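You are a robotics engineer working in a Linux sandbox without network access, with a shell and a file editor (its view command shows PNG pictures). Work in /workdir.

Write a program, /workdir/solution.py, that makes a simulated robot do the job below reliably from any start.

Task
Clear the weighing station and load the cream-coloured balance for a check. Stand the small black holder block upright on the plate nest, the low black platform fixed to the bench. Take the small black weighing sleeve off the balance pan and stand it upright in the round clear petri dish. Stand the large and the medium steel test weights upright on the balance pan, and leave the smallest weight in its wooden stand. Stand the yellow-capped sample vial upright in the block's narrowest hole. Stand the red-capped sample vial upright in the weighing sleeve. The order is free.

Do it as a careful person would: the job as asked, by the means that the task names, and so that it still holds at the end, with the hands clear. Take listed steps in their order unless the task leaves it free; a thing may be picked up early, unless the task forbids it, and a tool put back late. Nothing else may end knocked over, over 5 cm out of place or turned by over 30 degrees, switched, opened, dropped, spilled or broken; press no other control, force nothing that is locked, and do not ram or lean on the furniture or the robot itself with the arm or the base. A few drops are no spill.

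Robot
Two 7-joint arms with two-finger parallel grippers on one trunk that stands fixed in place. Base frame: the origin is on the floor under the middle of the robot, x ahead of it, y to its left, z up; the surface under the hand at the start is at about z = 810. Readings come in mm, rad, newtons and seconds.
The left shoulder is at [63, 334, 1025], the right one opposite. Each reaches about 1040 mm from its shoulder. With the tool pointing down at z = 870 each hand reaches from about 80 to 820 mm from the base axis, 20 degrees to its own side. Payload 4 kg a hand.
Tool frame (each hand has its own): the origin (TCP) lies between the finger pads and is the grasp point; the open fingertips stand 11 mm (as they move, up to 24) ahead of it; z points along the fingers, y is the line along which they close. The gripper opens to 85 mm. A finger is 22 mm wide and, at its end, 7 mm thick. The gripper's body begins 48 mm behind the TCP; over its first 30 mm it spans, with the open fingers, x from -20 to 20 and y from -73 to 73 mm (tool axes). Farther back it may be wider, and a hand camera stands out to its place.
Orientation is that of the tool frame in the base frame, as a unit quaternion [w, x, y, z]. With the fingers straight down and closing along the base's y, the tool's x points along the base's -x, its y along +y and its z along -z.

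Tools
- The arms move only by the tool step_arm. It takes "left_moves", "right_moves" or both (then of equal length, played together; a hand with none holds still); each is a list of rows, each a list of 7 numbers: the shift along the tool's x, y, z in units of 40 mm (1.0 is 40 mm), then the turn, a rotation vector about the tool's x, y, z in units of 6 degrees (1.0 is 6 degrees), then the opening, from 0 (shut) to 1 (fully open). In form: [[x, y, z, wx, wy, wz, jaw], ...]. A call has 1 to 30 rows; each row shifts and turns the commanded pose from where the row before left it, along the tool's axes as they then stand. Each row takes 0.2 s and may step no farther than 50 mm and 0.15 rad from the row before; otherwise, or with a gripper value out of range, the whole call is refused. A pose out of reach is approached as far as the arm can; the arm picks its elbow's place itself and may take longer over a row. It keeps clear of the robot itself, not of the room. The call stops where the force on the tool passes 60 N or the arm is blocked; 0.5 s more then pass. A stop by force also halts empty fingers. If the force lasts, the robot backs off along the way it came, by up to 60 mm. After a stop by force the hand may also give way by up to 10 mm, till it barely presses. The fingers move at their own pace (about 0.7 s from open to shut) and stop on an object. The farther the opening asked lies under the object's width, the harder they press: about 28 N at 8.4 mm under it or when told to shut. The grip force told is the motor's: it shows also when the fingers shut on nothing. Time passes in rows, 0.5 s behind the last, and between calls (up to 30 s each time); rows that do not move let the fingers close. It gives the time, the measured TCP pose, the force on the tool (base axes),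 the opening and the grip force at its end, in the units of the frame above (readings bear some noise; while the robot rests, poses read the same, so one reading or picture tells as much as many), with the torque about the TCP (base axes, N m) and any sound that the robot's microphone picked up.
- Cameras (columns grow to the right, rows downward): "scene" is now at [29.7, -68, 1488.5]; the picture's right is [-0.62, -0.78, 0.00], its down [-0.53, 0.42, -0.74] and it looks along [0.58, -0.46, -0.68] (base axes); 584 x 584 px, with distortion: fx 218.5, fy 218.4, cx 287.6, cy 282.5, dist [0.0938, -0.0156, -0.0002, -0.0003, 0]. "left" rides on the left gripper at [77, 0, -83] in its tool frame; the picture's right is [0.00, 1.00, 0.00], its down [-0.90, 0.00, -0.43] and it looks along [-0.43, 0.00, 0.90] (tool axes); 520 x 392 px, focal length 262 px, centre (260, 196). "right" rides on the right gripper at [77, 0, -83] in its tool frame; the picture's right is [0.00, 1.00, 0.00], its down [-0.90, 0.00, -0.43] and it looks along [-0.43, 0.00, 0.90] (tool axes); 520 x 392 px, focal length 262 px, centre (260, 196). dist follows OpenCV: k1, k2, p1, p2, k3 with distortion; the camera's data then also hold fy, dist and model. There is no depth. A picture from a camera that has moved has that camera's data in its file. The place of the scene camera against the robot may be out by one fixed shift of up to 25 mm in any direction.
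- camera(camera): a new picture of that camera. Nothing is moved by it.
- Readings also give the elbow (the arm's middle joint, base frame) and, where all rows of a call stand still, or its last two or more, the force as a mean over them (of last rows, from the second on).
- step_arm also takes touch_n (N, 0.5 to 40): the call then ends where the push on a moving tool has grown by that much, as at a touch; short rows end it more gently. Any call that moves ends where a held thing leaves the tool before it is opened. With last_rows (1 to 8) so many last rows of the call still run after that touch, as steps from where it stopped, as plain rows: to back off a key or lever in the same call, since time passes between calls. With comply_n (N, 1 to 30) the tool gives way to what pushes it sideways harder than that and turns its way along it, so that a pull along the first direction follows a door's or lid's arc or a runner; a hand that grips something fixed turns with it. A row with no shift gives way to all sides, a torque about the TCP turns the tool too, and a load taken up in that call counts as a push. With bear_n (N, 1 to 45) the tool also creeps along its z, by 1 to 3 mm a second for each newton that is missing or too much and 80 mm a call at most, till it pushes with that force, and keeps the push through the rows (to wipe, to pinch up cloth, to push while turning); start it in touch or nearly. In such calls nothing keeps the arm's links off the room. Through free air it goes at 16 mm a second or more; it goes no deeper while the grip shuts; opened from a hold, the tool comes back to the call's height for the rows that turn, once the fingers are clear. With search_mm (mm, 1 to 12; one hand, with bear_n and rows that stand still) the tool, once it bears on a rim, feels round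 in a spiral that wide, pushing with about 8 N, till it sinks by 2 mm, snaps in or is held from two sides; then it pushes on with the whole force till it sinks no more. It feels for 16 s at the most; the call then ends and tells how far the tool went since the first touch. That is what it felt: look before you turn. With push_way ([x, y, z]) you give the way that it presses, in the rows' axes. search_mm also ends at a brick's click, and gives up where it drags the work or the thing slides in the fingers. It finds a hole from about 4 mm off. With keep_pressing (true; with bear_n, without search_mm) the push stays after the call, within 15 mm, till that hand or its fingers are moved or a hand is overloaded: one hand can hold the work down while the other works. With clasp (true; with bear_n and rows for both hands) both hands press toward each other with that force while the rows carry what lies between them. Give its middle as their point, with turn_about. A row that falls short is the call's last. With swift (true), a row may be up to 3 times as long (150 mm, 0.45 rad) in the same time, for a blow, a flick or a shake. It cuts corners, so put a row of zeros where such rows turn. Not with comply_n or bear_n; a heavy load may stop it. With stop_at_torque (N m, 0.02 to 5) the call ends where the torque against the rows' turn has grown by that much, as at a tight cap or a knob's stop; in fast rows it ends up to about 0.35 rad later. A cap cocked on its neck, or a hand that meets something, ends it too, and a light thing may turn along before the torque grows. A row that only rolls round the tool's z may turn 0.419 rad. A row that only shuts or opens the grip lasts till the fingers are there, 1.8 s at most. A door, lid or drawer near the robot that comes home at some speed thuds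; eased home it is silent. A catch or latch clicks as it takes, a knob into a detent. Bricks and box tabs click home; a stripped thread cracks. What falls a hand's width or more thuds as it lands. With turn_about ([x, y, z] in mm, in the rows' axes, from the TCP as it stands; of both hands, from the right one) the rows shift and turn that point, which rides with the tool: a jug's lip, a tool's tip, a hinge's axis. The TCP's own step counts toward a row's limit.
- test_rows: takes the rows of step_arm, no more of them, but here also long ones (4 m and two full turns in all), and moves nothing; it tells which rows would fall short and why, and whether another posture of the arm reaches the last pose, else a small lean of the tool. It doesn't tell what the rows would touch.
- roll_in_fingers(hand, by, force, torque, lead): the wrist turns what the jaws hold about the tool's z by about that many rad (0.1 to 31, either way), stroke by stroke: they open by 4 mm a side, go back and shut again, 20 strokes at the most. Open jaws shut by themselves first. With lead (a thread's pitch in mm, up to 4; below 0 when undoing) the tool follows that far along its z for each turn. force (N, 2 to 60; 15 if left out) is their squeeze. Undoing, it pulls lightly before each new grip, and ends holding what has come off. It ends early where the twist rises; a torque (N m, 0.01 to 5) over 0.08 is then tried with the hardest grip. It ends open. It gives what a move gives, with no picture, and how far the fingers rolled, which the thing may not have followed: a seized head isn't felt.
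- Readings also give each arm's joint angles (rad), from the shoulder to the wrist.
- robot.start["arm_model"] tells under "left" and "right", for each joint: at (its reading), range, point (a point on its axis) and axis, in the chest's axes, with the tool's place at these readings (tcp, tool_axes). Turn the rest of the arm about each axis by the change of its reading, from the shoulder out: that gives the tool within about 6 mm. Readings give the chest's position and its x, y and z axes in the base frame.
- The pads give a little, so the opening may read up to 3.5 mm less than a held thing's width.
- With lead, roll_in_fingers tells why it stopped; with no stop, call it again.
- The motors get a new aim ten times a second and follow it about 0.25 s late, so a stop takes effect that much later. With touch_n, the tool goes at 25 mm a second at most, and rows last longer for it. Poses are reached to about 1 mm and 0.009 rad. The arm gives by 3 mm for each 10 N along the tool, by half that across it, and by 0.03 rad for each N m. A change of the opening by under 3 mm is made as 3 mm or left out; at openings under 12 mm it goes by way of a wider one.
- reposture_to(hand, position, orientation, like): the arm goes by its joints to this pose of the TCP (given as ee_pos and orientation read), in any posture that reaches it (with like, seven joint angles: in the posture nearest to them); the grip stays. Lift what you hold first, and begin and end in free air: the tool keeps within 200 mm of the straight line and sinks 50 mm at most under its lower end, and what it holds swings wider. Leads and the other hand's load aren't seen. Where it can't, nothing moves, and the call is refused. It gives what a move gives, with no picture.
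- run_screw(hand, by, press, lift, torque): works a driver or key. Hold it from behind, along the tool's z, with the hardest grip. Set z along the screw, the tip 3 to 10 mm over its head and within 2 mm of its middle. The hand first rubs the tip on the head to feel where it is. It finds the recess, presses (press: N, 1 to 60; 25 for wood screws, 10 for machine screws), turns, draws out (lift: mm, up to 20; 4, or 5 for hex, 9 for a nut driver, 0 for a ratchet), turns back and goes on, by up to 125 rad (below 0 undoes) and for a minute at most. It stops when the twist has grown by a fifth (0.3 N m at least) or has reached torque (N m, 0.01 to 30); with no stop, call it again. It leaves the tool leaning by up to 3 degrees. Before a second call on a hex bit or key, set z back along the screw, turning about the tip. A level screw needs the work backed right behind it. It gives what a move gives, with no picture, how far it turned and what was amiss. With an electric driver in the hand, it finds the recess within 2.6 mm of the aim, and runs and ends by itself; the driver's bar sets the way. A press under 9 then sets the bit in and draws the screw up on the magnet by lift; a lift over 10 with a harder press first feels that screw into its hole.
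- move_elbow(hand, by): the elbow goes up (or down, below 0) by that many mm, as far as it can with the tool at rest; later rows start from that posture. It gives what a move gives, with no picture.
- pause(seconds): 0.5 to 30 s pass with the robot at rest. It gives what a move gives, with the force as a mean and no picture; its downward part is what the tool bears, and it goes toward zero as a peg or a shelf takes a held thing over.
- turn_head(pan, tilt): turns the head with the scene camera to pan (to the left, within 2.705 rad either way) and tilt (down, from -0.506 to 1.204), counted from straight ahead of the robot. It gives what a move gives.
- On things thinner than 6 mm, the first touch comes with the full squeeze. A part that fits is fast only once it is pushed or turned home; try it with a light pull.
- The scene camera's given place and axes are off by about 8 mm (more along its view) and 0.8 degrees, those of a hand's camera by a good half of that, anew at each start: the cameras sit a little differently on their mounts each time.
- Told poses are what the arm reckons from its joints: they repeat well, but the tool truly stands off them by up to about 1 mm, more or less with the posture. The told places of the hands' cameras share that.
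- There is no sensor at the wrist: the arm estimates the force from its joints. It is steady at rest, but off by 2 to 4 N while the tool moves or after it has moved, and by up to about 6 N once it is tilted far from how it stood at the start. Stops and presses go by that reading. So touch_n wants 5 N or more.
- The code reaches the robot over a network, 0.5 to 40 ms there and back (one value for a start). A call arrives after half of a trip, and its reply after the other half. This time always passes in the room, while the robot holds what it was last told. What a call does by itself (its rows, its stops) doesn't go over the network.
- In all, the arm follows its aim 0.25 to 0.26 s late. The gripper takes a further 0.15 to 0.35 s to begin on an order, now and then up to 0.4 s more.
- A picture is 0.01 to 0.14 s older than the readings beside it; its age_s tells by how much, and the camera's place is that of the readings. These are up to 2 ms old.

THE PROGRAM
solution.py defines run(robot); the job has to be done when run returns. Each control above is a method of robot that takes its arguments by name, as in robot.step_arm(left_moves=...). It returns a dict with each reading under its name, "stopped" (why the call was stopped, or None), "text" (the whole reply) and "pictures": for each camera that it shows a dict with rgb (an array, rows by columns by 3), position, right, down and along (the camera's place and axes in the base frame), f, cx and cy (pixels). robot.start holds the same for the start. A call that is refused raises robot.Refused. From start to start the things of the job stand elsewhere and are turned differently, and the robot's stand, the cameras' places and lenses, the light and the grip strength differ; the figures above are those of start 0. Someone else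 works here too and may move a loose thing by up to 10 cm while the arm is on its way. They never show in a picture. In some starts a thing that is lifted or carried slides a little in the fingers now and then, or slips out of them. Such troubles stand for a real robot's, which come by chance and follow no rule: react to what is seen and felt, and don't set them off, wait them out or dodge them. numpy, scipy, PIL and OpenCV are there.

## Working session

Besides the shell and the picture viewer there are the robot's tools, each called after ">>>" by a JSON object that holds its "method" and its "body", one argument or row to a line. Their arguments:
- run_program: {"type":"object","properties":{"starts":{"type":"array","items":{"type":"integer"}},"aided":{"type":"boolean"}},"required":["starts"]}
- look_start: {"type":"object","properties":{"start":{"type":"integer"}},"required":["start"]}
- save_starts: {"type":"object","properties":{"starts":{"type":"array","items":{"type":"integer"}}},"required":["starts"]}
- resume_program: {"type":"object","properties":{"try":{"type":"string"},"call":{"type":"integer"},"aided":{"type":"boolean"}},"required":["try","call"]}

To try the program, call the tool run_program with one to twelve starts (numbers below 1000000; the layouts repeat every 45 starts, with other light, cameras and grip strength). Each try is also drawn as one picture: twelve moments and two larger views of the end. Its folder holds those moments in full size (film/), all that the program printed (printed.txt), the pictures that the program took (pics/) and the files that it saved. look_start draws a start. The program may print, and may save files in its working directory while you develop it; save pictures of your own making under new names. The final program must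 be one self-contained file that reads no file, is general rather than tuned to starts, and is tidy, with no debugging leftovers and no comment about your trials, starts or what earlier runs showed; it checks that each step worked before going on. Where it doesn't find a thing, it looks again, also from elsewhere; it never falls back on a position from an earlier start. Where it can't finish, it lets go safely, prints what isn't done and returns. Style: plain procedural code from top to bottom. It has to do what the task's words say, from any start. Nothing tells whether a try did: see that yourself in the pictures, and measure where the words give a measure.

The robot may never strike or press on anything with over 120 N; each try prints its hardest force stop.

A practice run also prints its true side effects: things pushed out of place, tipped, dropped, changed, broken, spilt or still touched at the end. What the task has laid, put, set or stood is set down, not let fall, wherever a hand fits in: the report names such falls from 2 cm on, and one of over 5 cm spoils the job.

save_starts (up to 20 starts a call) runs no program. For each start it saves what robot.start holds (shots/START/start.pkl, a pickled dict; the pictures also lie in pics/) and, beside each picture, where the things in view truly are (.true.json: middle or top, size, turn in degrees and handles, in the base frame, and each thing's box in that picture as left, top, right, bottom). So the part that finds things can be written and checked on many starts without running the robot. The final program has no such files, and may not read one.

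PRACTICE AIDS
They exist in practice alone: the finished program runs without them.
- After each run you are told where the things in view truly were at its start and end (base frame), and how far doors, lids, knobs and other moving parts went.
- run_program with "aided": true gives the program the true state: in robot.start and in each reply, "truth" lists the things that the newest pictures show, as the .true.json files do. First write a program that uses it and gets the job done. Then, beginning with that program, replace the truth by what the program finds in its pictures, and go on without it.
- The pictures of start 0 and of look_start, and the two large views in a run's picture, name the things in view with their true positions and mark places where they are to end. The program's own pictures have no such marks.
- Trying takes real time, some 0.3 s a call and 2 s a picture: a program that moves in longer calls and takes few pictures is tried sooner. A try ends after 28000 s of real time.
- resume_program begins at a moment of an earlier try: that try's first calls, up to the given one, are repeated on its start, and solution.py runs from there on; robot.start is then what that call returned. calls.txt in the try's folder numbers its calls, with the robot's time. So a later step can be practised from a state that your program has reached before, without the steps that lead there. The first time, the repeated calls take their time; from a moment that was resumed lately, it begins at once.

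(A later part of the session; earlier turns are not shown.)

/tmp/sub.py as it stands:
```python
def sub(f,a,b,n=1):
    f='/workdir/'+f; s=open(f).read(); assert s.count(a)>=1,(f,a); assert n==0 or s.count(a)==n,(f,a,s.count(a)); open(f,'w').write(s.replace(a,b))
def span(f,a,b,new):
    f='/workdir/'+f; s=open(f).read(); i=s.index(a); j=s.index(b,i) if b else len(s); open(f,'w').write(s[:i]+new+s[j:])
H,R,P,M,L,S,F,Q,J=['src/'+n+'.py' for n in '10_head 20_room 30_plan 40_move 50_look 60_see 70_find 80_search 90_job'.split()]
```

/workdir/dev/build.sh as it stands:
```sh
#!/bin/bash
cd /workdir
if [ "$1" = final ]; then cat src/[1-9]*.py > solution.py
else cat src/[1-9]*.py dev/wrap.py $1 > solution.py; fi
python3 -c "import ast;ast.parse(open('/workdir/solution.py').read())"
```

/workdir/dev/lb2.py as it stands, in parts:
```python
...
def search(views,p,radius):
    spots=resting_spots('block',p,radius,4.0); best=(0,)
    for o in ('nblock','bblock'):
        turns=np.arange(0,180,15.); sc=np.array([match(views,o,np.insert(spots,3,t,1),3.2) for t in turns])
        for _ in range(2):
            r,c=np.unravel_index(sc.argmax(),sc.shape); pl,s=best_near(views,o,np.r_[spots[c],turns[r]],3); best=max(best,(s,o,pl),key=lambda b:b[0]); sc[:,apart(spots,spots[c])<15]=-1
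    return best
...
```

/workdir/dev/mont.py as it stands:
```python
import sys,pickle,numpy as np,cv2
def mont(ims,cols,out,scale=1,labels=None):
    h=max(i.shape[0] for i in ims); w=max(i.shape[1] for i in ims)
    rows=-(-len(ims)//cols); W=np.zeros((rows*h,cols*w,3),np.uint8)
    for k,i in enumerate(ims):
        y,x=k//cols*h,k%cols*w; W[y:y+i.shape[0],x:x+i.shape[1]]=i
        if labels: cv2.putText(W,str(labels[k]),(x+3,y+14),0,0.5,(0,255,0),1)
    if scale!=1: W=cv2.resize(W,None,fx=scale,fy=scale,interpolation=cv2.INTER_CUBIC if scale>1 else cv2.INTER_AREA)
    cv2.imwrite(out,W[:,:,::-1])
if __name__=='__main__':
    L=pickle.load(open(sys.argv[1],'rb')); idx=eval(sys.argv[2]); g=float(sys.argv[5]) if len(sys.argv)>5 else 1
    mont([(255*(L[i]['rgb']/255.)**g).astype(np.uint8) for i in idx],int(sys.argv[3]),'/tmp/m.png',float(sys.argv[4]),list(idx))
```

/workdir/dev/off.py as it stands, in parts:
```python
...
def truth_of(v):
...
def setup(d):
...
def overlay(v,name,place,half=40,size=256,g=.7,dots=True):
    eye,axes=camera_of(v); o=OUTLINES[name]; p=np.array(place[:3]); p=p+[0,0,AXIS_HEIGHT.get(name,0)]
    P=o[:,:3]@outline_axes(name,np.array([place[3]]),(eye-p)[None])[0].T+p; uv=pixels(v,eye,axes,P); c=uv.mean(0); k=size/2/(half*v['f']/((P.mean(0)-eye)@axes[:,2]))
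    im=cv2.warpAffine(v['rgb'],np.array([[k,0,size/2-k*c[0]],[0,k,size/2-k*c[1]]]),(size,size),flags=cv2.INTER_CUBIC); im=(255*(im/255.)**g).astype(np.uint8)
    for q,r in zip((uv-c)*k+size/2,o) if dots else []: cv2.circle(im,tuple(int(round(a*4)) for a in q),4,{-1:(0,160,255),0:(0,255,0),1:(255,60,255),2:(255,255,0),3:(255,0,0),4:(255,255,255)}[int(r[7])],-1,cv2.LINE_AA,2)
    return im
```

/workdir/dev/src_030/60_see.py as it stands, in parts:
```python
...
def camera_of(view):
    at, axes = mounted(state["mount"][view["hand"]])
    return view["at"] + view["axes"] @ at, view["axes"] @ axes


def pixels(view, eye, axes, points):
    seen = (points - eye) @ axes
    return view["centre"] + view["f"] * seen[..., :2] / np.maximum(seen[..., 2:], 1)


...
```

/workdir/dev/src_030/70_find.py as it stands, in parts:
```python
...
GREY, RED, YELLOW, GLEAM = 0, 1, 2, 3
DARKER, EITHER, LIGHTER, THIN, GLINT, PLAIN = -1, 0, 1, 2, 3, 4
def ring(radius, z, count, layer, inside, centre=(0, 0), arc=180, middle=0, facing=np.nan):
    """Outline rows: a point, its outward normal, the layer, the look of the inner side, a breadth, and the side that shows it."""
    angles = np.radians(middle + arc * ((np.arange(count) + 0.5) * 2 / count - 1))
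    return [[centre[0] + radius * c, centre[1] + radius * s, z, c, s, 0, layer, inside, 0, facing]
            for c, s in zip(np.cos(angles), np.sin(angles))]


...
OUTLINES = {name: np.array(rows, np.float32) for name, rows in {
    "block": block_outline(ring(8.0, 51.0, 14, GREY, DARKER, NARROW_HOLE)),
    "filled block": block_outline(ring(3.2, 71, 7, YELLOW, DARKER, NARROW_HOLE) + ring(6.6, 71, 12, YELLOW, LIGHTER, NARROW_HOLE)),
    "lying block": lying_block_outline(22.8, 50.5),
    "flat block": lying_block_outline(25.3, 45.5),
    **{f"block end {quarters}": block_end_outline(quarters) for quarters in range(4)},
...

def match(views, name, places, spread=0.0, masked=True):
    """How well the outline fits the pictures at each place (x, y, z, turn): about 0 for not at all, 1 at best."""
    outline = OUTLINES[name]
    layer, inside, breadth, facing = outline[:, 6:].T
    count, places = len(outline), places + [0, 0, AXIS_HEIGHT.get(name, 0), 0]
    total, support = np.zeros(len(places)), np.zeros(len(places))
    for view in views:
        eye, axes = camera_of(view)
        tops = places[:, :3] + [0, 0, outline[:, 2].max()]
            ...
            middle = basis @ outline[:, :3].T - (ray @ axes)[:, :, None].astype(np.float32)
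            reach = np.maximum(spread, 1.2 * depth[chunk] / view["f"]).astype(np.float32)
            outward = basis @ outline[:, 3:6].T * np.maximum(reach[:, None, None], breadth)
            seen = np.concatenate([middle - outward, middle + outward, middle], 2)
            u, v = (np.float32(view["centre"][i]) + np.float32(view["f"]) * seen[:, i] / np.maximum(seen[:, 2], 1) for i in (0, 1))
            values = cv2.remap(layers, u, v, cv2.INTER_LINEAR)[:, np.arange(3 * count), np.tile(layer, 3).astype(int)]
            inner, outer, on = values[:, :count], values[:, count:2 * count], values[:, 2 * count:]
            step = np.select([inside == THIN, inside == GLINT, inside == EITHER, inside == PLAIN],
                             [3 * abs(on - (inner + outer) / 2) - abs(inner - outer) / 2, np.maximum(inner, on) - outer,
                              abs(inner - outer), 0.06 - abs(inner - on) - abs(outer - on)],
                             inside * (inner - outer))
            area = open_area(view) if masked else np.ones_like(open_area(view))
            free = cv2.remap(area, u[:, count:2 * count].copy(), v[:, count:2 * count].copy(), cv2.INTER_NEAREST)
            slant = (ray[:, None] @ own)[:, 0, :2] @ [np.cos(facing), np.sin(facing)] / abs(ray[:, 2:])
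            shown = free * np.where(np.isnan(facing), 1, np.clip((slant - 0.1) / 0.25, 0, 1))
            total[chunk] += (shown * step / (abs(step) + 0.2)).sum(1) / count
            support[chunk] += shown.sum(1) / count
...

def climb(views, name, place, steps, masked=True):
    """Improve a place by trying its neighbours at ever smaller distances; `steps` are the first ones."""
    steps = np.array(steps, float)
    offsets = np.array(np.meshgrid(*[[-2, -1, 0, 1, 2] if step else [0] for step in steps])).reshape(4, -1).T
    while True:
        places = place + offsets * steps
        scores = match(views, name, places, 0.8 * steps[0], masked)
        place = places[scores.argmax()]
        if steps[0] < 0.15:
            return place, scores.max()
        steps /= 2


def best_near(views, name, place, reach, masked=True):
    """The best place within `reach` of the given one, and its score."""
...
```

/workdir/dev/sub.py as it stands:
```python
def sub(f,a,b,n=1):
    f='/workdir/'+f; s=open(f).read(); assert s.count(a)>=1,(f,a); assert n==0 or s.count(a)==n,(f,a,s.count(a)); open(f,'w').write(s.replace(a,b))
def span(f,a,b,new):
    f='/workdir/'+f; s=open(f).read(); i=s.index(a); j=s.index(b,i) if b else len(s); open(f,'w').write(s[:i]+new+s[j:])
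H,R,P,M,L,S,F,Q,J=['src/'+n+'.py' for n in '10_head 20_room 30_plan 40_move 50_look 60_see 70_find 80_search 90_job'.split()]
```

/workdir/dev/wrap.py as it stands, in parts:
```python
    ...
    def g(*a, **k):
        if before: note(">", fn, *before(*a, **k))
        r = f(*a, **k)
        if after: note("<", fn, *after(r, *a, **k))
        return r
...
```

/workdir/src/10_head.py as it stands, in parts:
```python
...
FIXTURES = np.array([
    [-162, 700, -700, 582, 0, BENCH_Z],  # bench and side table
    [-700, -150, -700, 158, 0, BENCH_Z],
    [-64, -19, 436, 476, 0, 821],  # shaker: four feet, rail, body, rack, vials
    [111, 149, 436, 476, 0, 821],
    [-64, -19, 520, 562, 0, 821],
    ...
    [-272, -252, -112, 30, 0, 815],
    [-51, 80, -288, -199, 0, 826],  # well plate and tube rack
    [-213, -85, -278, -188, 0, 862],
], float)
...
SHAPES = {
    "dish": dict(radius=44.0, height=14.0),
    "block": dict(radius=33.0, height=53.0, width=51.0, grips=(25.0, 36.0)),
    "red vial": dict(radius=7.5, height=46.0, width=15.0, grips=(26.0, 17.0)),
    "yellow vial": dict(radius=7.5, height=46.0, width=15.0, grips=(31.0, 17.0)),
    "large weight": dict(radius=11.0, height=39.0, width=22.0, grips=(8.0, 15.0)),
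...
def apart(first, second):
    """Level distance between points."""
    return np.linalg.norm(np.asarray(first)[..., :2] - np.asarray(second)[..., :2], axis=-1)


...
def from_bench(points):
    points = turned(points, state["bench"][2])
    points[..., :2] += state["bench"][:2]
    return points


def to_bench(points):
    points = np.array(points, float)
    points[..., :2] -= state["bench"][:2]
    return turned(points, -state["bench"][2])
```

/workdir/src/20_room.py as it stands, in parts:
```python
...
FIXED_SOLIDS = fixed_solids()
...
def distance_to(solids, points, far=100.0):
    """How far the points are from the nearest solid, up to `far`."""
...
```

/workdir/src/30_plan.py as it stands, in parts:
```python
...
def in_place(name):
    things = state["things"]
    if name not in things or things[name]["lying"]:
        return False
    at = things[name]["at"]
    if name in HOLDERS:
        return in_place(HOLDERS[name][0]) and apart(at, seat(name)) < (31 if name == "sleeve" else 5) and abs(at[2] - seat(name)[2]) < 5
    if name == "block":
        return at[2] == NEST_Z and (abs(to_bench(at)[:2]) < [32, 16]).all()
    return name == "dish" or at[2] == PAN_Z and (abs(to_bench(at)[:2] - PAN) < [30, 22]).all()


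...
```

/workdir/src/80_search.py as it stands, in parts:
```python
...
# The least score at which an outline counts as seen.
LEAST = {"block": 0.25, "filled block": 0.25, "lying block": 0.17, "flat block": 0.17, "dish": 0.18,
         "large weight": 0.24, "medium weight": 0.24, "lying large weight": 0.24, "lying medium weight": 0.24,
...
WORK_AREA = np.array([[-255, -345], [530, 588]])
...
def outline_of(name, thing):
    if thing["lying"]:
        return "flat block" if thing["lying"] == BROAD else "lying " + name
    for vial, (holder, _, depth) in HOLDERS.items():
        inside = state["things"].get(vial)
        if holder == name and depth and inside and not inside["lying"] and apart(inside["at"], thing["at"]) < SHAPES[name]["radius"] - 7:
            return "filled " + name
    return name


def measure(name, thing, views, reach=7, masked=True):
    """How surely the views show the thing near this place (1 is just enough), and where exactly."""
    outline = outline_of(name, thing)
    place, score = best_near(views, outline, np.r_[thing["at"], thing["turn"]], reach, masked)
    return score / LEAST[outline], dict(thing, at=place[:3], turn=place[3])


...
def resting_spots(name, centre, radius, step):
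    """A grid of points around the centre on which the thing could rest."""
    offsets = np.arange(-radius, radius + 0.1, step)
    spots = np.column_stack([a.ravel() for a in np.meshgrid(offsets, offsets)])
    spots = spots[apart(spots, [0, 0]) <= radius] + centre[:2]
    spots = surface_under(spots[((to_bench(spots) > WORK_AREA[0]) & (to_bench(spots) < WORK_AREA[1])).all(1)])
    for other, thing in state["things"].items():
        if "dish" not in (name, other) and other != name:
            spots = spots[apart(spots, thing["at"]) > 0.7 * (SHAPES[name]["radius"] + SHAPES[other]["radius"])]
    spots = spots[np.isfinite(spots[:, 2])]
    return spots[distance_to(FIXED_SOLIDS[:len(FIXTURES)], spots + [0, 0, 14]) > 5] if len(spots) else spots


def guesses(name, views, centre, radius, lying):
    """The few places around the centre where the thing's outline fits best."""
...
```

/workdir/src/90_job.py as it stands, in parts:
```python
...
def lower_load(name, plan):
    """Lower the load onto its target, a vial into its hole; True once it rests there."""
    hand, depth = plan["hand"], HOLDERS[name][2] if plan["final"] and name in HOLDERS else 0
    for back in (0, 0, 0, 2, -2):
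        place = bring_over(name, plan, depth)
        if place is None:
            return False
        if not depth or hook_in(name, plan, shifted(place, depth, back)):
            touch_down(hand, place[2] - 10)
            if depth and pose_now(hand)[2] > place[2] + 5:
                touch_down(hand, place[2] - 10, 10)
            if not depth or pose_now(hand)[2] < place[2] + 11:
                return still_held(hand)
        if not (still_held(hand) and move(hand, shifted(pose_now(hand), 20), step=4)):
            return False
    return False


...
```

```bash
cd /workdir; dev/lt 040_start20025 294 436 | cut -c1-175 | head -70; echo; dev/lt 040_start20030 60 735 | grep -E "identify|search|sure (1\.[2-9]|[2-9])" | cut -c1-130 | head -70
```

```text
t294 p33 block v1 sure 2.07 bench [0.6,0.4,839.0] shift [0.6,0.4] err[-0.3,-1.1] dturn 0.6 
t294 p33 < set_down block held False 65.30
t294 p33 > carry yellow vial right pick [401.5,-769.8,867.3,-11.8,30.0] place [455.5,-724.6,921.3,-14.6,30.0] cost 1.35 final True gap 29.00
t299 p34 yellow vial v1 sure 2.92 bench [-39.4,-57.1,810.0] shift [0.2,-0.5] err[-0.4,-0.5] 
t299 p34 yellow vial v1 sure 2.92 bench [-39.4,-57.1,810.0] shift [0.0,0.0] err[-0.4,-0.5] 
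t304 p35 yellow vial v1 sure 3.14 bench [-39.7,-57.1,810.0] shift [-0.4,0.0] err[-0.8,-0.5] 
t304 p35 yellow vial v2 sure 3.36 bench [-39.6,-57.1,810.0] shift [0.1,0.0] err[-0.6,-0.5] 
t310 p35 < pick_up True 14.40
t313 p36 block v1 sure 2.25 bench [0.6,0.6,839.0] shift [0.0,0.2] err[-0.3,-0.8] dturn 0.9 
t313 p36 yellow vial v1 sure 2.84 bench [-33.4,0.1,919.5] shift [5.5,-1.5] err[2.7,-2.3] tilt 7 in hand
t333 p36 < hook_in False 15.33
t337 p37 block v1 sure 2.26 bench [-3.6,-2.5,839.0] shift [-4.2,-3.1] err[-0.6,-0.9] dturn 0.2 
t337 p37 yellow vial v1 sure 2.93 bench [-33.5,1.4,919.9] shift [0.1,0.2] err[3.5,-2.0] tilt 8 in hand
t354 p37 < hook_in False 15.63
t357 p38 block v1 sure 2.24 bench [-5.4,-3.9,839.0] shift [-1.8,-1.4] err[-0.3,-1.3] dturn 1.4 
t357 p38 yellow vial v1 sure 3.04 bench [-33.2,1.6,919.6] shift [0.0,0.1] err[2.9,-1.8] tilt 8 in hand
t371 p38 < hook_in False 16.33
t375 p39 block v1 sure 2.25 bench [-5.2,-4.3,839.0] shift [0.1,-0.4] err[-0.2,-0.7] dturn 1.1 
t375 p39 yellow vial v1 sure 3.12 bench [-32.8,0.9,918.4] shift [-0.4,-0.2] err[3.2,-1.5] tilt 8 in hand
t394 p39 < hook_in False 14.40
t398 p40 block v1 sure 2.27 bench [-6.2,-6.3,839.0] shift [-1.0,-2.0] err[-0.2,-0.7] dturn 0.3 
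t398 p40 yellow vial v1 sure 3.05 bench [-32.6,1.3,918.5] shift [0.2,0.0] err[3.4,-2.1] tilt 8 in hand
t415 p40 < hook_in False 14.80
t416 p40 < set_down yellow vial held True 12.70
t429 p40 < touch_down 1.40
t434 p41 yellow vial v1 sure 3.06 bench [-6.3,-127.0,810.0] shift [-6.2,3.0] err[-0.4,-0.4] 
t434 p41 < set_down yellow vial held False 28.30
t434 p41 > carry medium weight right pick [416.1,-333.0,842.3,60.4,30.0] place [756.8,-266.9,900.3,55.6,30.0] cost 1.44 final True gap 32.00

t108 p20 dish v2 sure 1.32 bench [246.2,113.3,810.0] shift [1.6,-0.6] err[1.7,-0.2] 
t162 p24 < identify dish False
t162 p24 < identify block True
t162 p24 < identify red vial True
t162 p24 < identify yellow vial True
t201 p26 large weight v2 sure 1.65 bench [-35.0,406.9,810.0] shift [2.0,-0.8] err[1.4,-1.5] 
t201 p26 < identify large weight True
t214 p28 medium weight v2 sure 1.96 bench [44.1,339.0,810.0] shift [1.8,-0.8] err[1.2,-1.5] 
t214 p28 < identify medium weight True
t226 p30 sleeve v2 sure 1.53 bench [313.1,470.6,868.0] shift [1.0,0.6] err[0.4,-0.3] 
t246 p32 sleeve v4 sure 1.70 bench [313.2,470.3,868.0] shift [0.2,-0.1] err[0.6,-0.4] 
t246 p32 < identify sleeve True
t246 p32 > search_around [246.0,113.3,825.0] ['dish']
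t256 p34 < identify dish False
t358 p50 < identify dish False
t358 p50 > search_around [40.0,565.0,830.0] ['dish']
t369 p52 < identify dish False
t369 p52 > search_around [170.0,500.0,830.0] ['dish']
t377 p54 < identify dish False
t377 p54 > search_around [45.0,435.0,830.0] ['dish']
t393 p58 < identify dish False
t393 p58 > search_around [-80.0,500.0,830.0] ['dish']
t402 p60 < identify dish False
t402 p60 > search_around [30.0,150.0,830.0] ['dish']
t425 p64 < identify dish False
t425 p64 > search_around [-50.0,120.0,830.0] ['dish']
t436 p66 < identify dish False
t436 p66 > search_around [140.0,380.0,830.0] ['dish']
t445 p68 < identify dish False
t445 p68 > search_around [300.0,560.0,830.0] ['dish']
t457 p70 < identify dish False
t457 p70 > search_around [420.0,330.0,830.0] ['dish']
t464 p72 < identify dish False
t464 p72 > search_around [420.0,60.0,830.0] ['dish']
t473 p74 < identify dish False
t473 p74 > search_around [-190.0,50.0,830.0] ['dish']
t506 p78 < identify dish False
t506 p78 > search_around [-70.0,500.0,830.0] ['dish']
t550 p84 < identify dish False
t550 p84 > search_around [-40.0,330.0,830.0] ['dish']
t562 p86 < identify dish False
t562 p86 > search_around [-70.0,150.0,830.0] ['dish']
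t601 p92 < identify dish False
t601 p92 > search_around [-40.0,-60.0,830.0] ['dish']
t626 p98 < identify dish False
t626 p98 > search_around [130.0,-130.0,830.0] ['dish']
t646 p104 < identify dish False
t646 p104 > search_around [300.0,-80.0,830.0] ['dish']
t658 p106 < identify dish False
t658 p106 > search_around [340.0,110.0,830.0] ['dish']
t712 p110 dish v2 sure 1.36 bench [243.6,114.2,810.0] shift [-0.8,-1.9] err[-0.7,-1.4] 
t732 p112 dish v4 sure 1.52 bench [243.6,114.9,810.0] shift [-0.5,0.5] err[-1.2,-0.9] 
t732 p112 < identify dish True
```

```bash
cd /workdir; dev/lt 040_start20036 60 356 | grep -E "identify|search|err\[-?[0-9]\.[0-9],-?[0-9]\.[0-9]\]" | cut -c1-130 | head -50; echo;  dev/lt 040_start20036 565 760 | cut -c1-150 | head -60
```

```text
t121 p20 dish v2 sure 2.30 bench [309.2,-43.9,810.0] shift [0.1,1.9] err[0.6,1.1] 
t121 p20 < identify dish True
t121 p20 < identify block True
t121 p20 < identify red vial True
t121 p20 < identify yellow vial True
t173 p22 lying large weight v2 sure 0.74 bench [-158.0,495.6,810.0] shift [0.9,1.9] err[-8.9,-0.5] 
t191 p24 < identify large weight False
t210 p26 medium weight v2 sure 2.22 bench [-53.6,234.7,810.0] shift [0.4,-0.4] err[0.1,-0.1] 
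t210 p26 < identify medium weight True
t226 p28 sleeve v2 sure 1.66 bench [277.3,473.8,868.0] shift [-0.6,0.1] err[-0.5,0.7] 
t226 p28 < identify sleeve True
t354 p42 large weight v2 sure 1.96 bench [-149.1,496.0,810.0] shift [-1.9,-0.2] err[-0.0,-0.0] 
t354 p42 < identify large weight True

t565 p55 large weight v1 sure 2.02 bench [275.7,472.6,868.0] shift [-0.8,-0.4] err[-1.1,-0.4] 
t565 p55 < set_down large weight held False 36.00
t565 p55 > carry red vial right pick [309.0,-569.5,862.4,26.8,22.0] place [704.7,-755.8,869.4,-33.4,22.0] cost 0.67 final True gap 29.00
t585 p56 red vial v1 sure 2.89 bench [-84.8,148.1,810.0] shift [0.1,0.8] err[0.1,0.2] 
t585 p56 red vial v1 sure 2.89 bench [-84.8,148.1,810.0] shift [0.0,0.0] err[0.1,0.2] 
t589 p57 red vial v1 sure 2.95 bench [-84.8,148.0,810.0] shift [0.0,-0.1] err[0.1,0.1] 
t589 p57 red vial v2 sure 3.24 bench [-84.8,148.0,810.0] shift [0.0,0.0] err[0.1,0.1] 
t596 p57 < pick_up True 14.90
t604 p58 sleeve v1 sure 1.57 bench [309.9,-43.9,814.0] shift [-0.2,0.4] err[0.2,1.1] 
t604 p58 red vial v1 sure 2.78 bench [273.1,-19.6,862.5] shift [-0.1,0.2] err[0.4,0.3] in hand
t623 p58 < hook_in True -5.60
t630 p58 < touch_down 0.70
t636 p59 red vial v1 sure 2.93 bench [310.4,-44.8,817.0] shift [0.5,-0.9] err[0.7,1.2] 
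t636 p59 < set_down red vial held False 29.00
t636 p59 > carry yellow vial right pick [289.3,-753.8,867.3,-112.1,30.0] place [397.3,-727.6,921.3,-90.1,30.0] cost 0.69 final True gap 29.00
t646 p60 yellow vial v1 sure 2.18 bench [-110.9,-44.0,810.0] shift [0.4,0.4] err[0.5,-0.0] 
t646 p60 yellow vial v1 sure 2.18 bench [-110.9,-44.0,810.0] shift [0.0,0.0] err[0.5,-0.0] 
t651 p61 yellow vial v1 sure 3.25 bench [-110.4,-43.7,810.0] shift [0.5,0.4] err[1.0,0.4] 
t651 p61 yellow vial v2 sure 3.00 bench [-110.5,-43.9,810.0] shift [-0.1,-0.2] err[0.8,0.1] 
t657 p61 < pick_up True 14.50
t660 p62 block v1 sure 2.30 bench [1.2,-0.6,839.0] shift [0.5,0.1] err[0.5,0.7] dturn 0.3 
t660 p62 yellow vial v1 sure 2.48 bench [-0.9,33.8,919.2] shift [-0.5,-1.0] err[0.3,0.1] tilt 1 in hand
t677 p62 < hook_in True -6.70
t684 p62 < touch_down 1.50
t690 p63 yellow vial v1 sure 3.27 bench [0.2,-18.6,864.0] shift [0.8,0.1] err[0.4,0.7] 
t690 p63 filled block v1 sure 2.01 bench [1.5,-0.4,839.0] shift [0.2,0.2] err[-0.2,-0.1] dturn -0.3 
t690 p63 < set_down yellow vial held False 28.70
t690 p63 > check_work
t705 p65 dish v2 sure 2.39 bench [309.5,-44.3,810.0] shift [0.2,0.1] err[0.8,0.7] 
t705 p65 red vial v2 sure 2.78 bench [310.6,-44.9,817.0] shift [0.2,-0.1] err[1.0,1.1] 
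t705 p65 filled sleeve v2 sure 1.41 bench [315.6,-46.2,814.0] shift [5.8,-2.2] err[6.0,-0.1] 
t713 p67 filled block v2 sure 2.19 bench [1.6,-0.3,839.0] shift [0.1,0.1] err[-0.1,0.1] dturn 0.1 
t713 p67 yellow vial v2 sure 2.84 bench [-0.3,-18.6,864.0] shift [-0.5,0.0] err[-0.1,0.7] 
t727 p69 large weight v2 sure 2.08 bench [275.9,474.1,868.0] shift [0.1,1.5] err[-1.0,1.1] 
t727 p69 medium weight v2 sure 1.61 bench [312.8,454.1,868.0] shift [-0.9,1.0] err[-1.1,1.2] 
t727 p69 > carry red vial right pick [703.5,-756.5,869.3,-23.5,30.0] place [709.0,-756.8,869.3,-33.3,30.0] cost 0.03 final True gap 29.00
t735 p70 red vial v1 sure 2.68 bench [310.2,-44.9,817.0] shift [-0.4,0.0] err[0.6,1.1] 
t735 p70 red vial v1 sure 2.68 bench [310.2,-44.9,817.0] shift [0.0,0.0] err[0.6,1.1] 
t741 p71 red vial v1 sure 2.85 bench [310.4,-44.8,817.0] shift [0.1,0.1] err[0.7,1.2] 
t741 p71 red vial v2 sure 3.07 bench [310.2,-44.9,817.0] shift [-0.1,-0.1] err[0.6,1.1] 
t747 p71 < pick_up True 14.90
t751 p72 sleeve v1 sure 1.61 bench [310.2,-44.7,814.0] shift [-5.4,1.5] err[0.6,0.4] 
t751 p72 red vial v1 sure 2.80 bench [271.8,-16.4,860.7] shift [-0.2,-0.1] err[0.1,0.5] tilt 1 in hand
```

```bash
cd /workdir; cat > /tmp/t.py <<'E'
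import re,glob
import numpy as np
print('in-hand shifts')
for f in sorted(glob.glob('/workdir/runs/0[23][0-9]_start*/log.txt')+glob.glob('/workdir/runs/04*_start*/log.txt')):
    if int(f.split('/')[3][:3])<27: continue
    L=[l for l in open(f) if l.startswith('##')]
    cur=None
    for l in L:
        if '> carry' in l:
            if cur and (cur['big'] or False in cur['h']): print(f.split('/')[3],cur['n'],cur['s'],cur['h'])
            cur=dict(n=l.split('carry')[1][:8],s=[],h=[],big=False)
        if cur and 'in hand' in l:
            m=re.search(r'sure (\S+).*shift \[(\S+),(\S+)\]',l); d=np.hypot(float(m[2]),float(m[3])); t=re.search(r'tilt (\d+)',l)
            cur['s'].append((float(m[1]),round(float(d),1),t and int(t[1]))); cur['big']|=d>2.5
        if cur and '< hook_in' in l: cur['h'].append('True' in l)
print('dish')
T,Fa=[],[]
for f in sorted(glob.glob('/workdir/runs/0[34]*_start*/log.txt')):
    for l in open(f):
        m=re.search(r'measure dish views (\d+) r (\d) sure (\S+).*err\[(\S+),(\S+)\]',l)
        if m and m[2]=='7': (T if np.hypot(float(m[4]),float(m[5]))<5 else Fa).append(float(m[3]))
print(len(T),np.sort(T)[:25]); print(len(Fa),np.sort(Fa)[::-1][:20])
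print('filled sleeve')
E=[]
for f in sorted(glob.glob('/workdir/runs/0[34]*_start*/log.txt')):
    for l in open(f):
        m=re.search(r'measure filled sleeve views (\d+) r (\d) sure (\S+).*err\[(\S+),(\S+)\]',l)
        if m and m[2]=='7': E.append((round(float(np.hypot(float(m[4]),float(m[5]))),1),float(m[3])))
print(len(E),sorted(E)[::-1][:12],sorted(E,key=lambda e:e[1])[:10])
E
python3 /tmp/t.py; grep "dish" runs/040_start20030/log.txt | grep -E "err\[-?[0-9]\.[0-9],-?[0-9]\.[0-9]\]" | cut -c1-130
```

```text
in-hand shifts
## t76 p18   measure dish views 12 r 3 sure 1.54 bench [245.5,114.9,810.0] shift [1.0,1.8] err[0.1,0.5] 
## t108 p20   measure dish views 2 r 7 sure 1.32 bench [246.2,113.3,810.0] shift [1.6,-0.6] err[1.7,-0.2] 
## t139 p22   measure dish views 4 r 7 sure 1.13 bench [246.0,113.3,810.0] shift [-0.1,-0.1] err[1.6,-0.3] 
## t256 p34   measure dish views 2 r 3 sure 0.99 bench [246.0,113.9,810.0] shift [3.6,2.4] err[1.2,0.1] 
## t313 p46   measure dish views 12 r 3 sure 1.45 bench [243.6,115.6,810.0] shift [-0.9,0.9] err[-1.8,-0.4] 
## t687 p108   measure dish views 2 r 3 sure 1.68 bench [245.4,115.0,810.0] shift [-2.4,0.6] err[0.0,0.4] 
## t712 p110   measure dish views 2 r 7 sure 1.36 bench [243.6,114.2,810.0] shift [-0.8,-1.9] err[-0.7,-1.4] 
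## t732 p112   measure dish views 4 r 7 sure 1.52 bench [243.6,114.9,810.0] shift [-0.5,0.5] err[-1.2,-0.9] 
## t762 p115   measure dish views 1 r 7 sure 1.46 bench [243.3,115.0,810.0] shift [-0.2,-0.1] err[-1.5,-1.1] 
## t783 p116   measure dish views 1 r 7 sure 1.22 bench [244.6,114.9,810.0] shift [1.0,0.9] err[-0.5,-0.2] 
## t1158 p138   measure dish views 2 r 7 sure 1.34 bench [243.7,114.3,810.0] shift [-0.2,-1.1] err[-0.7,-1.3] Traceback (most recent call last):
  File "/tmp/t.py", line 14, in <module>
    cur['s'].append((float(m[1]),round(float(d),1),t and int(t[1]))); cur['big']|=d>2.5
                     ~~~~~^^^^^^
ValueError: could not convert string to float: 'red'
```

```bash
cd /workdir; sed -i "s/m=re.search(r'sure (\\\\S+).\*shift/m=re.search(r' sure (\\\\S+).*shift/" /tmp/t.py; python3 /tmp/t.py; cat > /tmp/t2.py <<'E'
exec(open('/workdir/dev/off.py').read())
V=setup('/workdir/runs/040_start20030')
ims=[]
for i in (19,20,21,22,33,34):
    v=V[i]; T=truth_of(v)['dish']; T[2]=810
    print(i,measure('dish',dict(at=T[:3],turn=0,lying=False),[v],3)[0])
    ims+=[overlay(v,'dish',np.r_[T[:3],0],dots=False,size=320,half=60)]
V=setup('/workdir/runs/040_start20036')
for i in (64,65):
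    v=V[i]; T=truth_of(v)['sleeve']
    ims+=[overlay(v,'filled sleeve',np.r_[T[:3],0],dots=False,size=320),overlay(v,'filled sleeve',np.r_[T[:3],0],size=320),overlay(v,'filled sleeve',np.r_[from_bench([315.6,-46.2,814.0]),0],size=320)]
mont(ims,6,'/tmp/m.png',.8)
E
python3 /tmp/t2.py
```

```text
in-hand shifts
029_start10  yellow  [(2.15, 1.5, 4), (2.27, 0.4, 2)] [False, True]
038_start10  yellow  [(2.6, 0.5, 3), (2.22, 0.2, 5), (2.1, 0.4, 9), (2.02, 0.1, 9), (2.28, 0.2, 10)] [False, False, False, False, False]
039_start129  red via [(2.78, 0.6, 1), (2.77, 0.2, 1)] [False, True]
040_start20025  yellow  [(2.84, 5.7, 7), (2.93, 0.2, 8), (3.04, 0.1, 8), (3.12, 0.4, 8), (3.05, 0.2, 8)] [False, False, False, False, False]
dish
173 [1.09 1.1  1.13 1.16 1.22 1.24 1.27 1.32 1.33 1.34 1.34 1.35 1.36 1.37
 1.41 1.42 1.46 1.47 1.52 1.54 1.56 1.59 1.64 1.64 1.69]
14 [1.11 1.07 0.97 0.89 0.84 0.79 0.75 0.7  0.7  0.59 0.58 0.57 0.55 0.53]
filled sleeve
47 [(6.0, 1.41), (4.8, 1.48), (4.2, 1.36), (3.1, 1.37), (2.5, 1.69), (2.4, 1.37), (2.3, 1.68), (2.3, 1.42), (2.2, 1.49), (2.1, 1.26), (1.8, 1.48), (1.7, 1.53)] [(2.1, 1.26), (0.7, 1.27), (0.7, 1.28), (1.7, 1.3), (1.0, 1.31), (1.4, 1.35), (0.1, 1.35), (0.7, 1.36), (4.2, 1.36), (2.4, 1.37)]
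19 1.615057311330726
20 1.4469125683067285
21 0.8229571353071992
22 1.2155772759321717
33 1.217239135211139
34 0.8598819599810951
```

View /tmp/m.png

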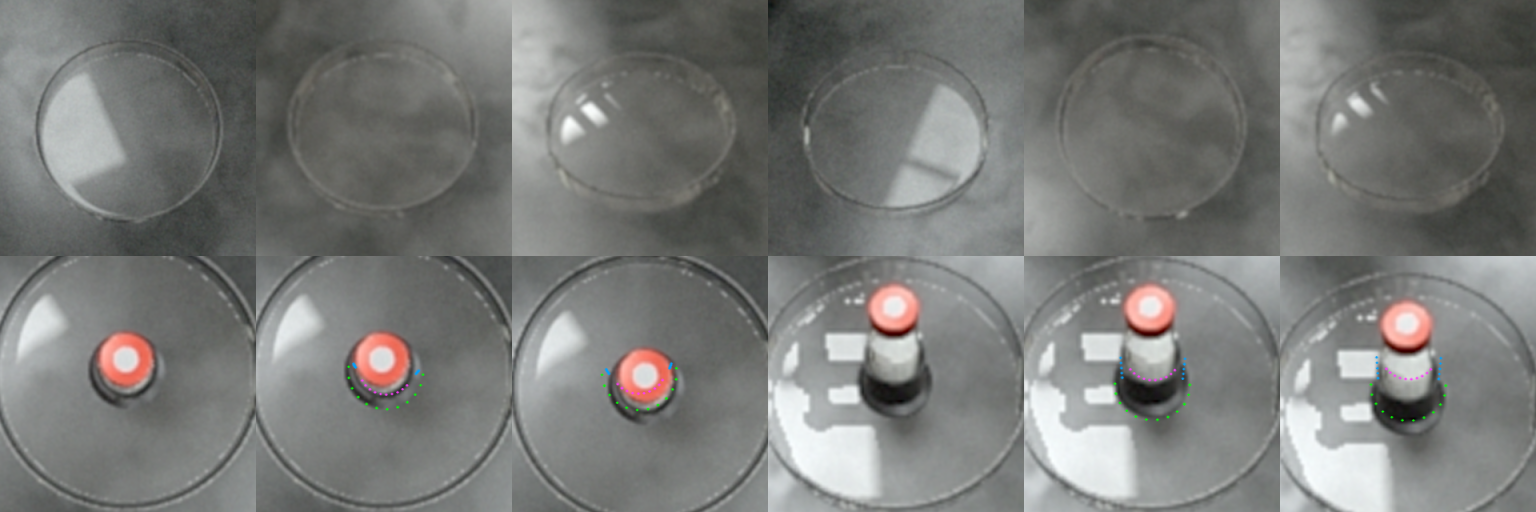

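```bash
cd /workdir; cat > dev/dishtest.py <<'E'
import sys; exec(open('/workdir/dev/off.py').read())
src=open('/workdir/src/70_find.py').read(); m=src[src.index('def match('):src.index('def climb(')]
base=m
def variant(k,gain):
    s=base.replace("3 * abs(on - (inner + outer) / 2) - abs(inner - outer) / 2",
       f"{gain} * abs(cv2.blur(on - (inner + outer) / 2, ({k}, 1))) - abs(cv2.blur(inner - outer, ({k}, 1))) / 2")
    assert s!=base; return s
O0=OUTLINES['dish'].copy(); O1=np.array(ring(43.4, 13.4, 72, GREY, THIN) + ring(44.0, 4.0, 36, GREY, THIN),np.float32)
VAR={'old':(base,O0),'k3':(variant(3,3),O0),'d3':(variant(3,3),O1),'d5':(variant(5,3),O1),'d7':(variant(7,3),O1)}
R={k:([],[],[]) for k in VAR}
rng=np.random.default_rng(0)
for d in sys.argv[1:]:
    V=setup(d); T=None
    S=[v for v in V if 'dish' in truth_of(v)]
    near=[v for v in S if np.linalg.norm(camera_of(v)[0]-truth_of(v)['dish'][:3])<330 and v['held'] in (None,'sleeve')]
    near=[v for v in near if (abs(pixels(v,*camera_of(v),truth_of(v)['dish'][:3])-v['centre'])<[150,110]).all()][:6]
    line=d[-16:]
    for k,(code,O) in VAR.items():
        exec(code); OUTLINES['dish']=O; t,f=[],[]
        for v in near:
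            p=truth_of(v)['dish']; t.append(best_near([v],'dish',np.r_[p[:2],810,0],3)[1])
            for off in ([40,25],[-35,45],[-30,-50]): f.append(best_near([v],'dish',np.r_[p[:2]+off,810,0],7)[1])
        R[k][0].extend(t); R[k][1].extend(f); line+=f" | {k} {min(t,default=0):.2f} {max(f,default=0):.2f}"
    print(line,flush=True)
for k,(t,f,_) in R.items(): print(k,len(t),np.percentile(t,[0,2,5,25,50]),np.percentile(f,[50,90,98,100]))
E
python3 dev/dishtest.py runs/040_start* runs/039_start*
```

```text
s/040_start20025 | old 0.26 0.09 | k3 0.26 0.11 | d3 0.26 0.06 | d5 0.24 0.08 | d7 0.25 0.06
s/040_start20026 | old 0.22 0.12 | k3 0.26 0.17 | d3 0.24 0.11 | d5 0.23 0.14 | d7 0.25 0.16
s/040_start20028 | old 0.17 0.10 | k3 0.17 0.13 | d3 0.14 0.08 | d5 0.14 0.10 | d7 0.14 0.13
s/040_start20029 | old 0.29 0.13 | k3 0.30 0.18 | d3 0.26 0.09 | d5 0.25 0.10 | d7 0.25 0.11
s/040_start20030 | old 0.15 0.11 | k3 0.14 0.10 | d3 0.13 0.06 | d5 0.13 0.06 | d7 0.14 0.06
s/040_start20031 | old 0.38 0.11 | k3 0.35 0.12 | d3 0.38 0.08 | d5 0.38 0.08 | d7 0.37 0.11
s/040_start20032 | old 0.28 0.12 | k3 0.24 0.18 | d3 0.26 0.11 | d5 0.24 0.14 | d7 0.23 0.14
s/040_start20033 | old 0.26 0.12 | k3 0.24 0.09 | d3 0.22 0.07 | d5 0.22 0.09 | d7 0.23 0.10
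s/040_start20036 | old 0.29 0.10 | k3 0.29 0.13 | d3 0.27 0.07 | d5 0.27 0.08 | d7 0.27 0.10
s/040_start20037 | old 0.41 0.14 | k3 0.46 0.19 | d3 0.42 0.14 | d5 0.43 0.16 | d7 0.43 0.17
uns/039_start100 | old 0.22 0.10 | k3 0.23 0.16 | d3 0.20 0.12 | d5 0.20 0.15 | d7 0.20 0.17
uns/039_start107 | old 0.31 0.10 | k3 0.31 0.12 | d3 0.28 0.09 | d5 0.28 0.11 | d7 0.25 0.13
uns/039_start116 | old 0.30 0.12 | k3 0.29 0.12 | d3 0.28 0.07 | d5 0.27 0.08 | d7 0.26 0.11
uns/039_start117 | old 0.17 0.10 | k3 0.17 0.19 | d3 0.17 0.11 | d5 0.16 0.15 | d7 0.16 0.15
uns/039_start119 | old 0.23 0.07 | k3 0.22 0.08 | d3 0.21 0.05 | d5 0.21 0.04 | d7 0.21 0.05
uns/039_start129 | old 0.24 0.11 | k3 0.27 0.17 | d3 0.25 0.11 | d5 0.23 0.13 | d7 0.24 0.14
uns/039_start131 | old 0.28 0.10 | k3 0.30 0.12 | d3 0.25 0.08 | d5 0.25 0.09 | d7 0.26 0.10
uns/039_start132 | old 0.25 0.13 | k3 0.29 0.18 | d3 0.25 0.13 | d5 0.25 0.15 | d7 0.26 0.18
ns/039_start4329 | old 0.33 0.09 | k3 0.31 0.11 | d3 0.32 0.07 | d5 0.31 0.08 | d7 0.32 0.09
runs/039_start92 | old 0.32 0.08 | k3 0.30 0.10 | d3 0.32 0.07 | d5 0.32 0.08 | d7 0.32 0.08
old 120 [0.15 0.19 0.22 0.31 0.37] [0.06 0.1  0.12 0.14]
k3 120 [0.14 0.18 0.22 0.3  0.36] [0.06 0.12 0.17 0.19]
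d3 120 [0.13 0.18 0.22 0.29 0.36] [0.04 0.08 0.11 0.14]
d5 120 [0.13 0.17 0.22 0.29 0.36] [0.04 0.09 0.13 0.16]
d7 120 [0.14 0.17 0.22 0.29 0.35] [0.04 0.1  0.14 0.18]
```

```bash
cd /workdir; grep -H "measure dish" runs/0[34]*_start*/log.txt | grep -vE "err\[-?[0-4]\.[0-9],-?[0-4]\.[0-9]\]" | awk '{for(i=1;i<=NF;i++) if($i=="sure" && $(i+1)>0.96) print}' | cut -c6-160 | head -30
```

```text
030_start57/log.txt:## t76 p18   measure dish views 12 r 3 sure 1.05 bench [292.0,484.5,868.0] shift [-0.4,0.6] err[-212.0,326.8] 
030_start57/log.txt:## t76 p18   measure dish views 12 r 3 sure 1.47 bench [62.4,298.3,810.0] shift [0.1,0.8] err[-243.5,32.9] 
030_start57/log.txt:## t76 p18   measure dish views 12 r 3 sure 1.32 bench [100.2,449.9,810.0] shift [-2.0,2.9] err[-323.6,167.0] 
030_start57/log.txt:## t76 p18   measure dish views 12 r 3 sure 1.40 bench [60.8,311.9,810.0] shift [-0.6,-2.8] err[-254.2,41.4] 
030_start58/log.txt:## t105 p18   measure dish views 12 r 3 sure 1.02 bench [60.9,314.2,810.0] shift [0.1,0.4] err[-225.5,350.4] 
030_start58/log.txt:## t105 p18   measure dish views 12 r 3 sure 1.14 bench [-48.7,486.6,810.0] shift [-3.1,2.9] err[-334.8,522.9] 
030_start58/log.txt:## t105 p18   measure dish views 12 r 3 sure 1.04 bench [57.6,287.0,810.0] shift [-3.1,1.1] err[-228.8,323.1] 
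030_start61/log.txt:## t102 p18   measure dish views 12 r 3 sure 1.08 bench [187.3,537.9,810.0] shift [2.1,-2.0] err[-533.5,-168.4] 
030_start61/log.txt:## t102 p18   measure dish views 12 r 3 sure 1.40 bench [-74.8,508.7,810.0] shift [-0.5,0.0] err[-504.1,-430.4] 
030_start61/log.txt:## t102 p18   measure dish views 12 r 3 sure 1.43 bench [-55.4,478.3,810.0] shift [-0.1,-0.6] err[-473.7,-411.1] 
030_start61/log.txt:## t102 p18   measure dish views 12 r 3 sure 1.15 bench [-74.7,538.0,810.0] shift [0.1,0.0] err[-533.5,-430.4] 
030_start68/log.txt:## t101 p18   measure dish views 12 r 3 sure 1.27 bench [181.4,510.3,810.0] shift [-0.1,0.4] err[-168.2,560.7] 
030_start68/log.txt:## t101 p18   measure dish views 12 r 3 sure 0.97 bench [261.5,518.1,856.0] shift [0.0,0.2] err[-88.1,568.5] 
030_start68/log.txt:## t101 p18   measure dish views 12 r 3 sure 1.21 bench [-61.5,-210.3,810.0] shift [0.0,-0.6] err[-410.1,-160.3] 
030_start70/log.txt:## t108 p18   measure dish views 12 r 3 sure 1.22 bench [182.1,504.9,810.0] shift [0.0,1.0] err[87.1,605.1] 
030_start70/log.txt:## t108 p18   measure dish views 12 r 3 sure 1.23 bench [14.1,548.3,810.0] shift [-0.1,-0.1] err[-81.0,648.0] 
030_start73/log.txt:## t78 p18   measure dish views 12 r 3 sure 1.06 bench [57.9,299.3,810.0] shift [0.1,-0.1] err[-344.9,-93.0] 
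030_start73/log.txt:## t78 p18   measure dish views 12 r 3 sure 1.14 bench [-86.8,534.1,810.0] shift [-0.1,-0.1] err[-613.2,-29.0] 
030_start73/log.txt:## t78 p18   measure dish views 12 r 3 sure 1.04 bench [33.0,192.3,810.0] shift [0.1,0.6] err[-286.9,-186.3] 
030_start75/log.txt:## t75 p18   measure dish views 12 r 3 sure 1.20 bench [57.8,295.3,810.0] shift [2.8,-1.5] err[-262.3,-67.9] 
030_start75/log.txt:## t75 p18   measure dish views 12 r 3 sure 1.27 bench [20.5,547.2,810.0] shift [0.0,-2.1] err[-467.0,83.5] 
030_start75/log.txt:## t75 p18   measure dish views 12 r 3 sure 1.25 bench [77.8,416.9,810.0] shift [0.8,-1.5] err[-334.3,32.1] 
030_start75/log.txt:## t75 p18   measure dish views 12 r 3 sure 1.18 bench [43.6,555.4,810.0] shift [0.5,0.0] err[-456.5,105.6] 
030_start76/log.txt:## t77 p18   measure dish views 12 r 3 sure 1.52 bench [58.1,299.9,810.0] shift [0.2,0.1] err[-209.8,137.7] 
030_start76/log.txt:## t77 p18   measure dish views 12 r 3 sure 1.36 bench [85.5,443.8,810.0] shift [-1.0,-4.0] err[-291.0,259.6] 
030_start76/log.txt:## t77 p18   measure dish views 12 r 3 sure 1.41 bench [70.0,428.9,810.0] shift [-1.6,2.5] err[-291.7,238.1] 
030_start76/log.txt:## t77 p18   measure dish views 12 r 3 sure 1.29 bench [57.8,561.3,810.0] shift [3.0,-3.5] err[-393.0,324.1] 
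031_start77/log.txt:## t102 p18   measure dish views 12 r 3 sure 1.41 bench [-61.8,-212.9,810.0] shift [0.4,0.4] err[-398.4,-166.4] 
031_start77/log.txt:## t102 p18   measure dish views 12 r 3 sure 1.37 bench [60.0,302.8,810.0] shift [0.5,0.5] err[-278.2,349.7] 
031_start77/log.txt:## t102 p18   measure dish views 12 r 3 sure 1.47 bench [-55.4,-247.2,810.0] shift [2.9,0.1] err[-391.9,-200.7] 
```

```bash
cd /workdir; cat > /tmp/e.py <<'E'
exec(open('/workdir/dev/sub.py').read())
sub(Q,"""    return spots[distance_to(FIXED_SOLIDS[:len(FIXTURES)], spots + [0, 0, 14]) > 5] if len(spots) else spots
""","""    solids, room = (FIXED_SOLIDS[2:], 34) if name == "dish" else (FIXED_SOLIDS[:len(FIXTURES)], 5)
    return spots[distance_to(solids, spots + [0, 0, 14]) > room] if len(spots) else spots
""")
sub(Q,'"dish": 0.18,','"dish": 0.16,')
sub(Q,'< SHAPES[name]["radius"] - 7:','< SHAPES[name]["radius"] - 4:')
sub(P,'(31 if name == "sleeve" else 5)','(31 if name == "sleeve" else 8)')
sub(J,"for back in (0, 0, 0, 2, -2):","for back in (0, 0, 2, -2):")
E
python3 /tmp/e.py; cat > /tmp/t.py <<'E'
import sys; exec(open('/workdir/dev/off.py').read())
for d in sys.argv[1:]:
    V=setup(d); S=V[7:19]; T=[truth_of(v)['dish'] for v in S if 'dish' in truth_of(v)][0]
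    t0=time.time()
    G=[measure('dish',g,S,3) for g in guesses('dish',S,from_bench(WORK_AREA.mean(0)),620,False)]
    print(d[-12:],'true',[round(s,2) for s,g in G if apart(g['at'],T)<8],'false',[(round(s,2),to_bench(g['at'])[:2].astype(int).tolist()) for s,g in G if apart(g['at'],T)>=8][:2],'%.0fs'%(time.time()-t0),flush=True)
E
python3 /tmp/t.py runs/040_start* runs/039_start* runs/030_start{57,61,76} | sed 's/np.float64//g'
```

```text
0_start20025 true [(1.81)] false [((0.89), [-248, -246]), ((0.87), [57, 313])] 5s
0_start20026 true [(2.98)] false [((1.28), [-253, -241]), ((1.23), [54, 311])] 5s
0_start20028 true [(2.12)] false [((1.12), [54, 306]), ((1.04), [80, 582])] 5s
0_start20029 true [(1.98)] false [((0.91), [56, 310]), ((0.94), [-254, -233])] 5s
0_start20030 true [(1.73)] false [((1.22), [59, 313]), ((1.19), [61, 579])] 5s
0_start20031 true [(2.28)] false [((1.19), [-254, -240]), ((1.3), [-248, -263])] 5s
0_start20032 true [(1.62)] false [((0.92), [58, 313]), ((0.85), [-246, -230])] 6s
0_start20033 true [(1.43)] false [((1.03), [60, 313]), ((0.83), [-251, -233])] 6s
0_start20036 true [(2.01)] false [((0.94), [-251, -242]), ((1.08), [-248, -225])] 6s
0_start20037 true [(3.37)] false [((1.55), [160, -229]), ((1.72), [-250, -239])] 6s
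039_start100 true [(2.06)] false [((1.09), [59, 313]), ((1.26), [-251, -244])] 5s
039_start107 true [(2.11)] false [((1.36), [58, 310]), ((1.25), [20, 414])] 5s
039_start116 true [(1.92)] false [((0.83), [-251, -249]), ((0.94), [-251, -209])] 6s
039_start117 true [(2.94)] false [((1.32), [-252, -255]), ((1.23), [68, 406])] 5s
039_start119 true [(1.91)] false [((1.06), [-249, -229]), ((0.78), [59, 314])] 5s
039_start129 true [(2.92)] false [((1.35), [-251, -235]), ((1.51), [64, 384])] 4s
039_start131 true [(2.01)] false [((0.96), [59, 315]), ((1.12), [-252, -249])] 4s
039_start132 true [(2.64)] false [((1.31), [-247, -243]), ((1.25), [59, 311])] 4s
39_start4329 true [(1.77)] false [((1.1), [59, 313]), ((1.07), [-249, -245])] 4s
/039_start92 true [(2.6)] false [((1.36), [55, 313]), ((0.96), [-36, 237])] 4s
/030_start57 true [(3.05)] false [((1.57), [60, 312]), ((1.31), [-252, -229])] 4s
/030_start61 true [(2.97)] false [((1.67), [-251, -262]), ((1.71), [-252, -235])] 4s
/030_start76 true [(3.18)] false [((1.62), [-251, -249]), ((1.5), [51, 308])] 5s
```

```bash
cd /workdir; cat > /tmp/e.py <<'E'
exec(open('/workdir/dev/sub.py').read())
sub(Q,"(FIXED_SOLIDS[2:], 34)","(FIXED_SOLIDS[2:], 40)")
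sub(H,"""    [-51, 80, -288, -199, 0, 826],  # well plate and tube rack
""","""    [-51, 80, -288, -199, 0, 826],  # well plates and tube rack
    [-392, -274, -280, -196, 0, 826],
""")
E
python3 /tmp/e.py; python3 /tmp/t.py runs/040_start2003* runs/030_start{57,61,76} runs/039_start129 | sed 's/np.float64//g'; dev/build.sh
```

```text
0_start20030 true [(1.73)] false [((1.19), [54, 311]), ((1.0), [159, -229])] 4s
0_start20031 true [(2.28)] false [((0.87), [-198, 120]), ((0.86), [-200, 156])] 4s
0_start20032 true [(1.62)] false [((0.86), [156, -229]), ((0.71), [54, 315])] 5s
0_start20033 true [(1.43)] false [((0.59), [332, 572]), ((0.53), [-194, -319])] 5s
0_start20036 true [(2.01)] false [((0.88), [335, 579]), ((0.86), [-201, 132])] 4s
0_start20037 true [(3.37)] false [((1.55), [160, -229]), ((1.47), [55, 315])] 4s
/030_start57 true [(3.05)] false [((1.32), [159, -231]), ((1.39), [49, 309])] 4s
/030_start61 true [(2.97)] false [((1.19), [-108, 543]), ((1.28), [152, -231])] 4s
/030_start76 true [(3.18)] false [((1.34), [66, 406]), ((1.29), [162, -233])] 4s
039_start129 true [(2.92)] false [((1.22), [162, -242]), ((1.23), [52, 312])] 4s
```

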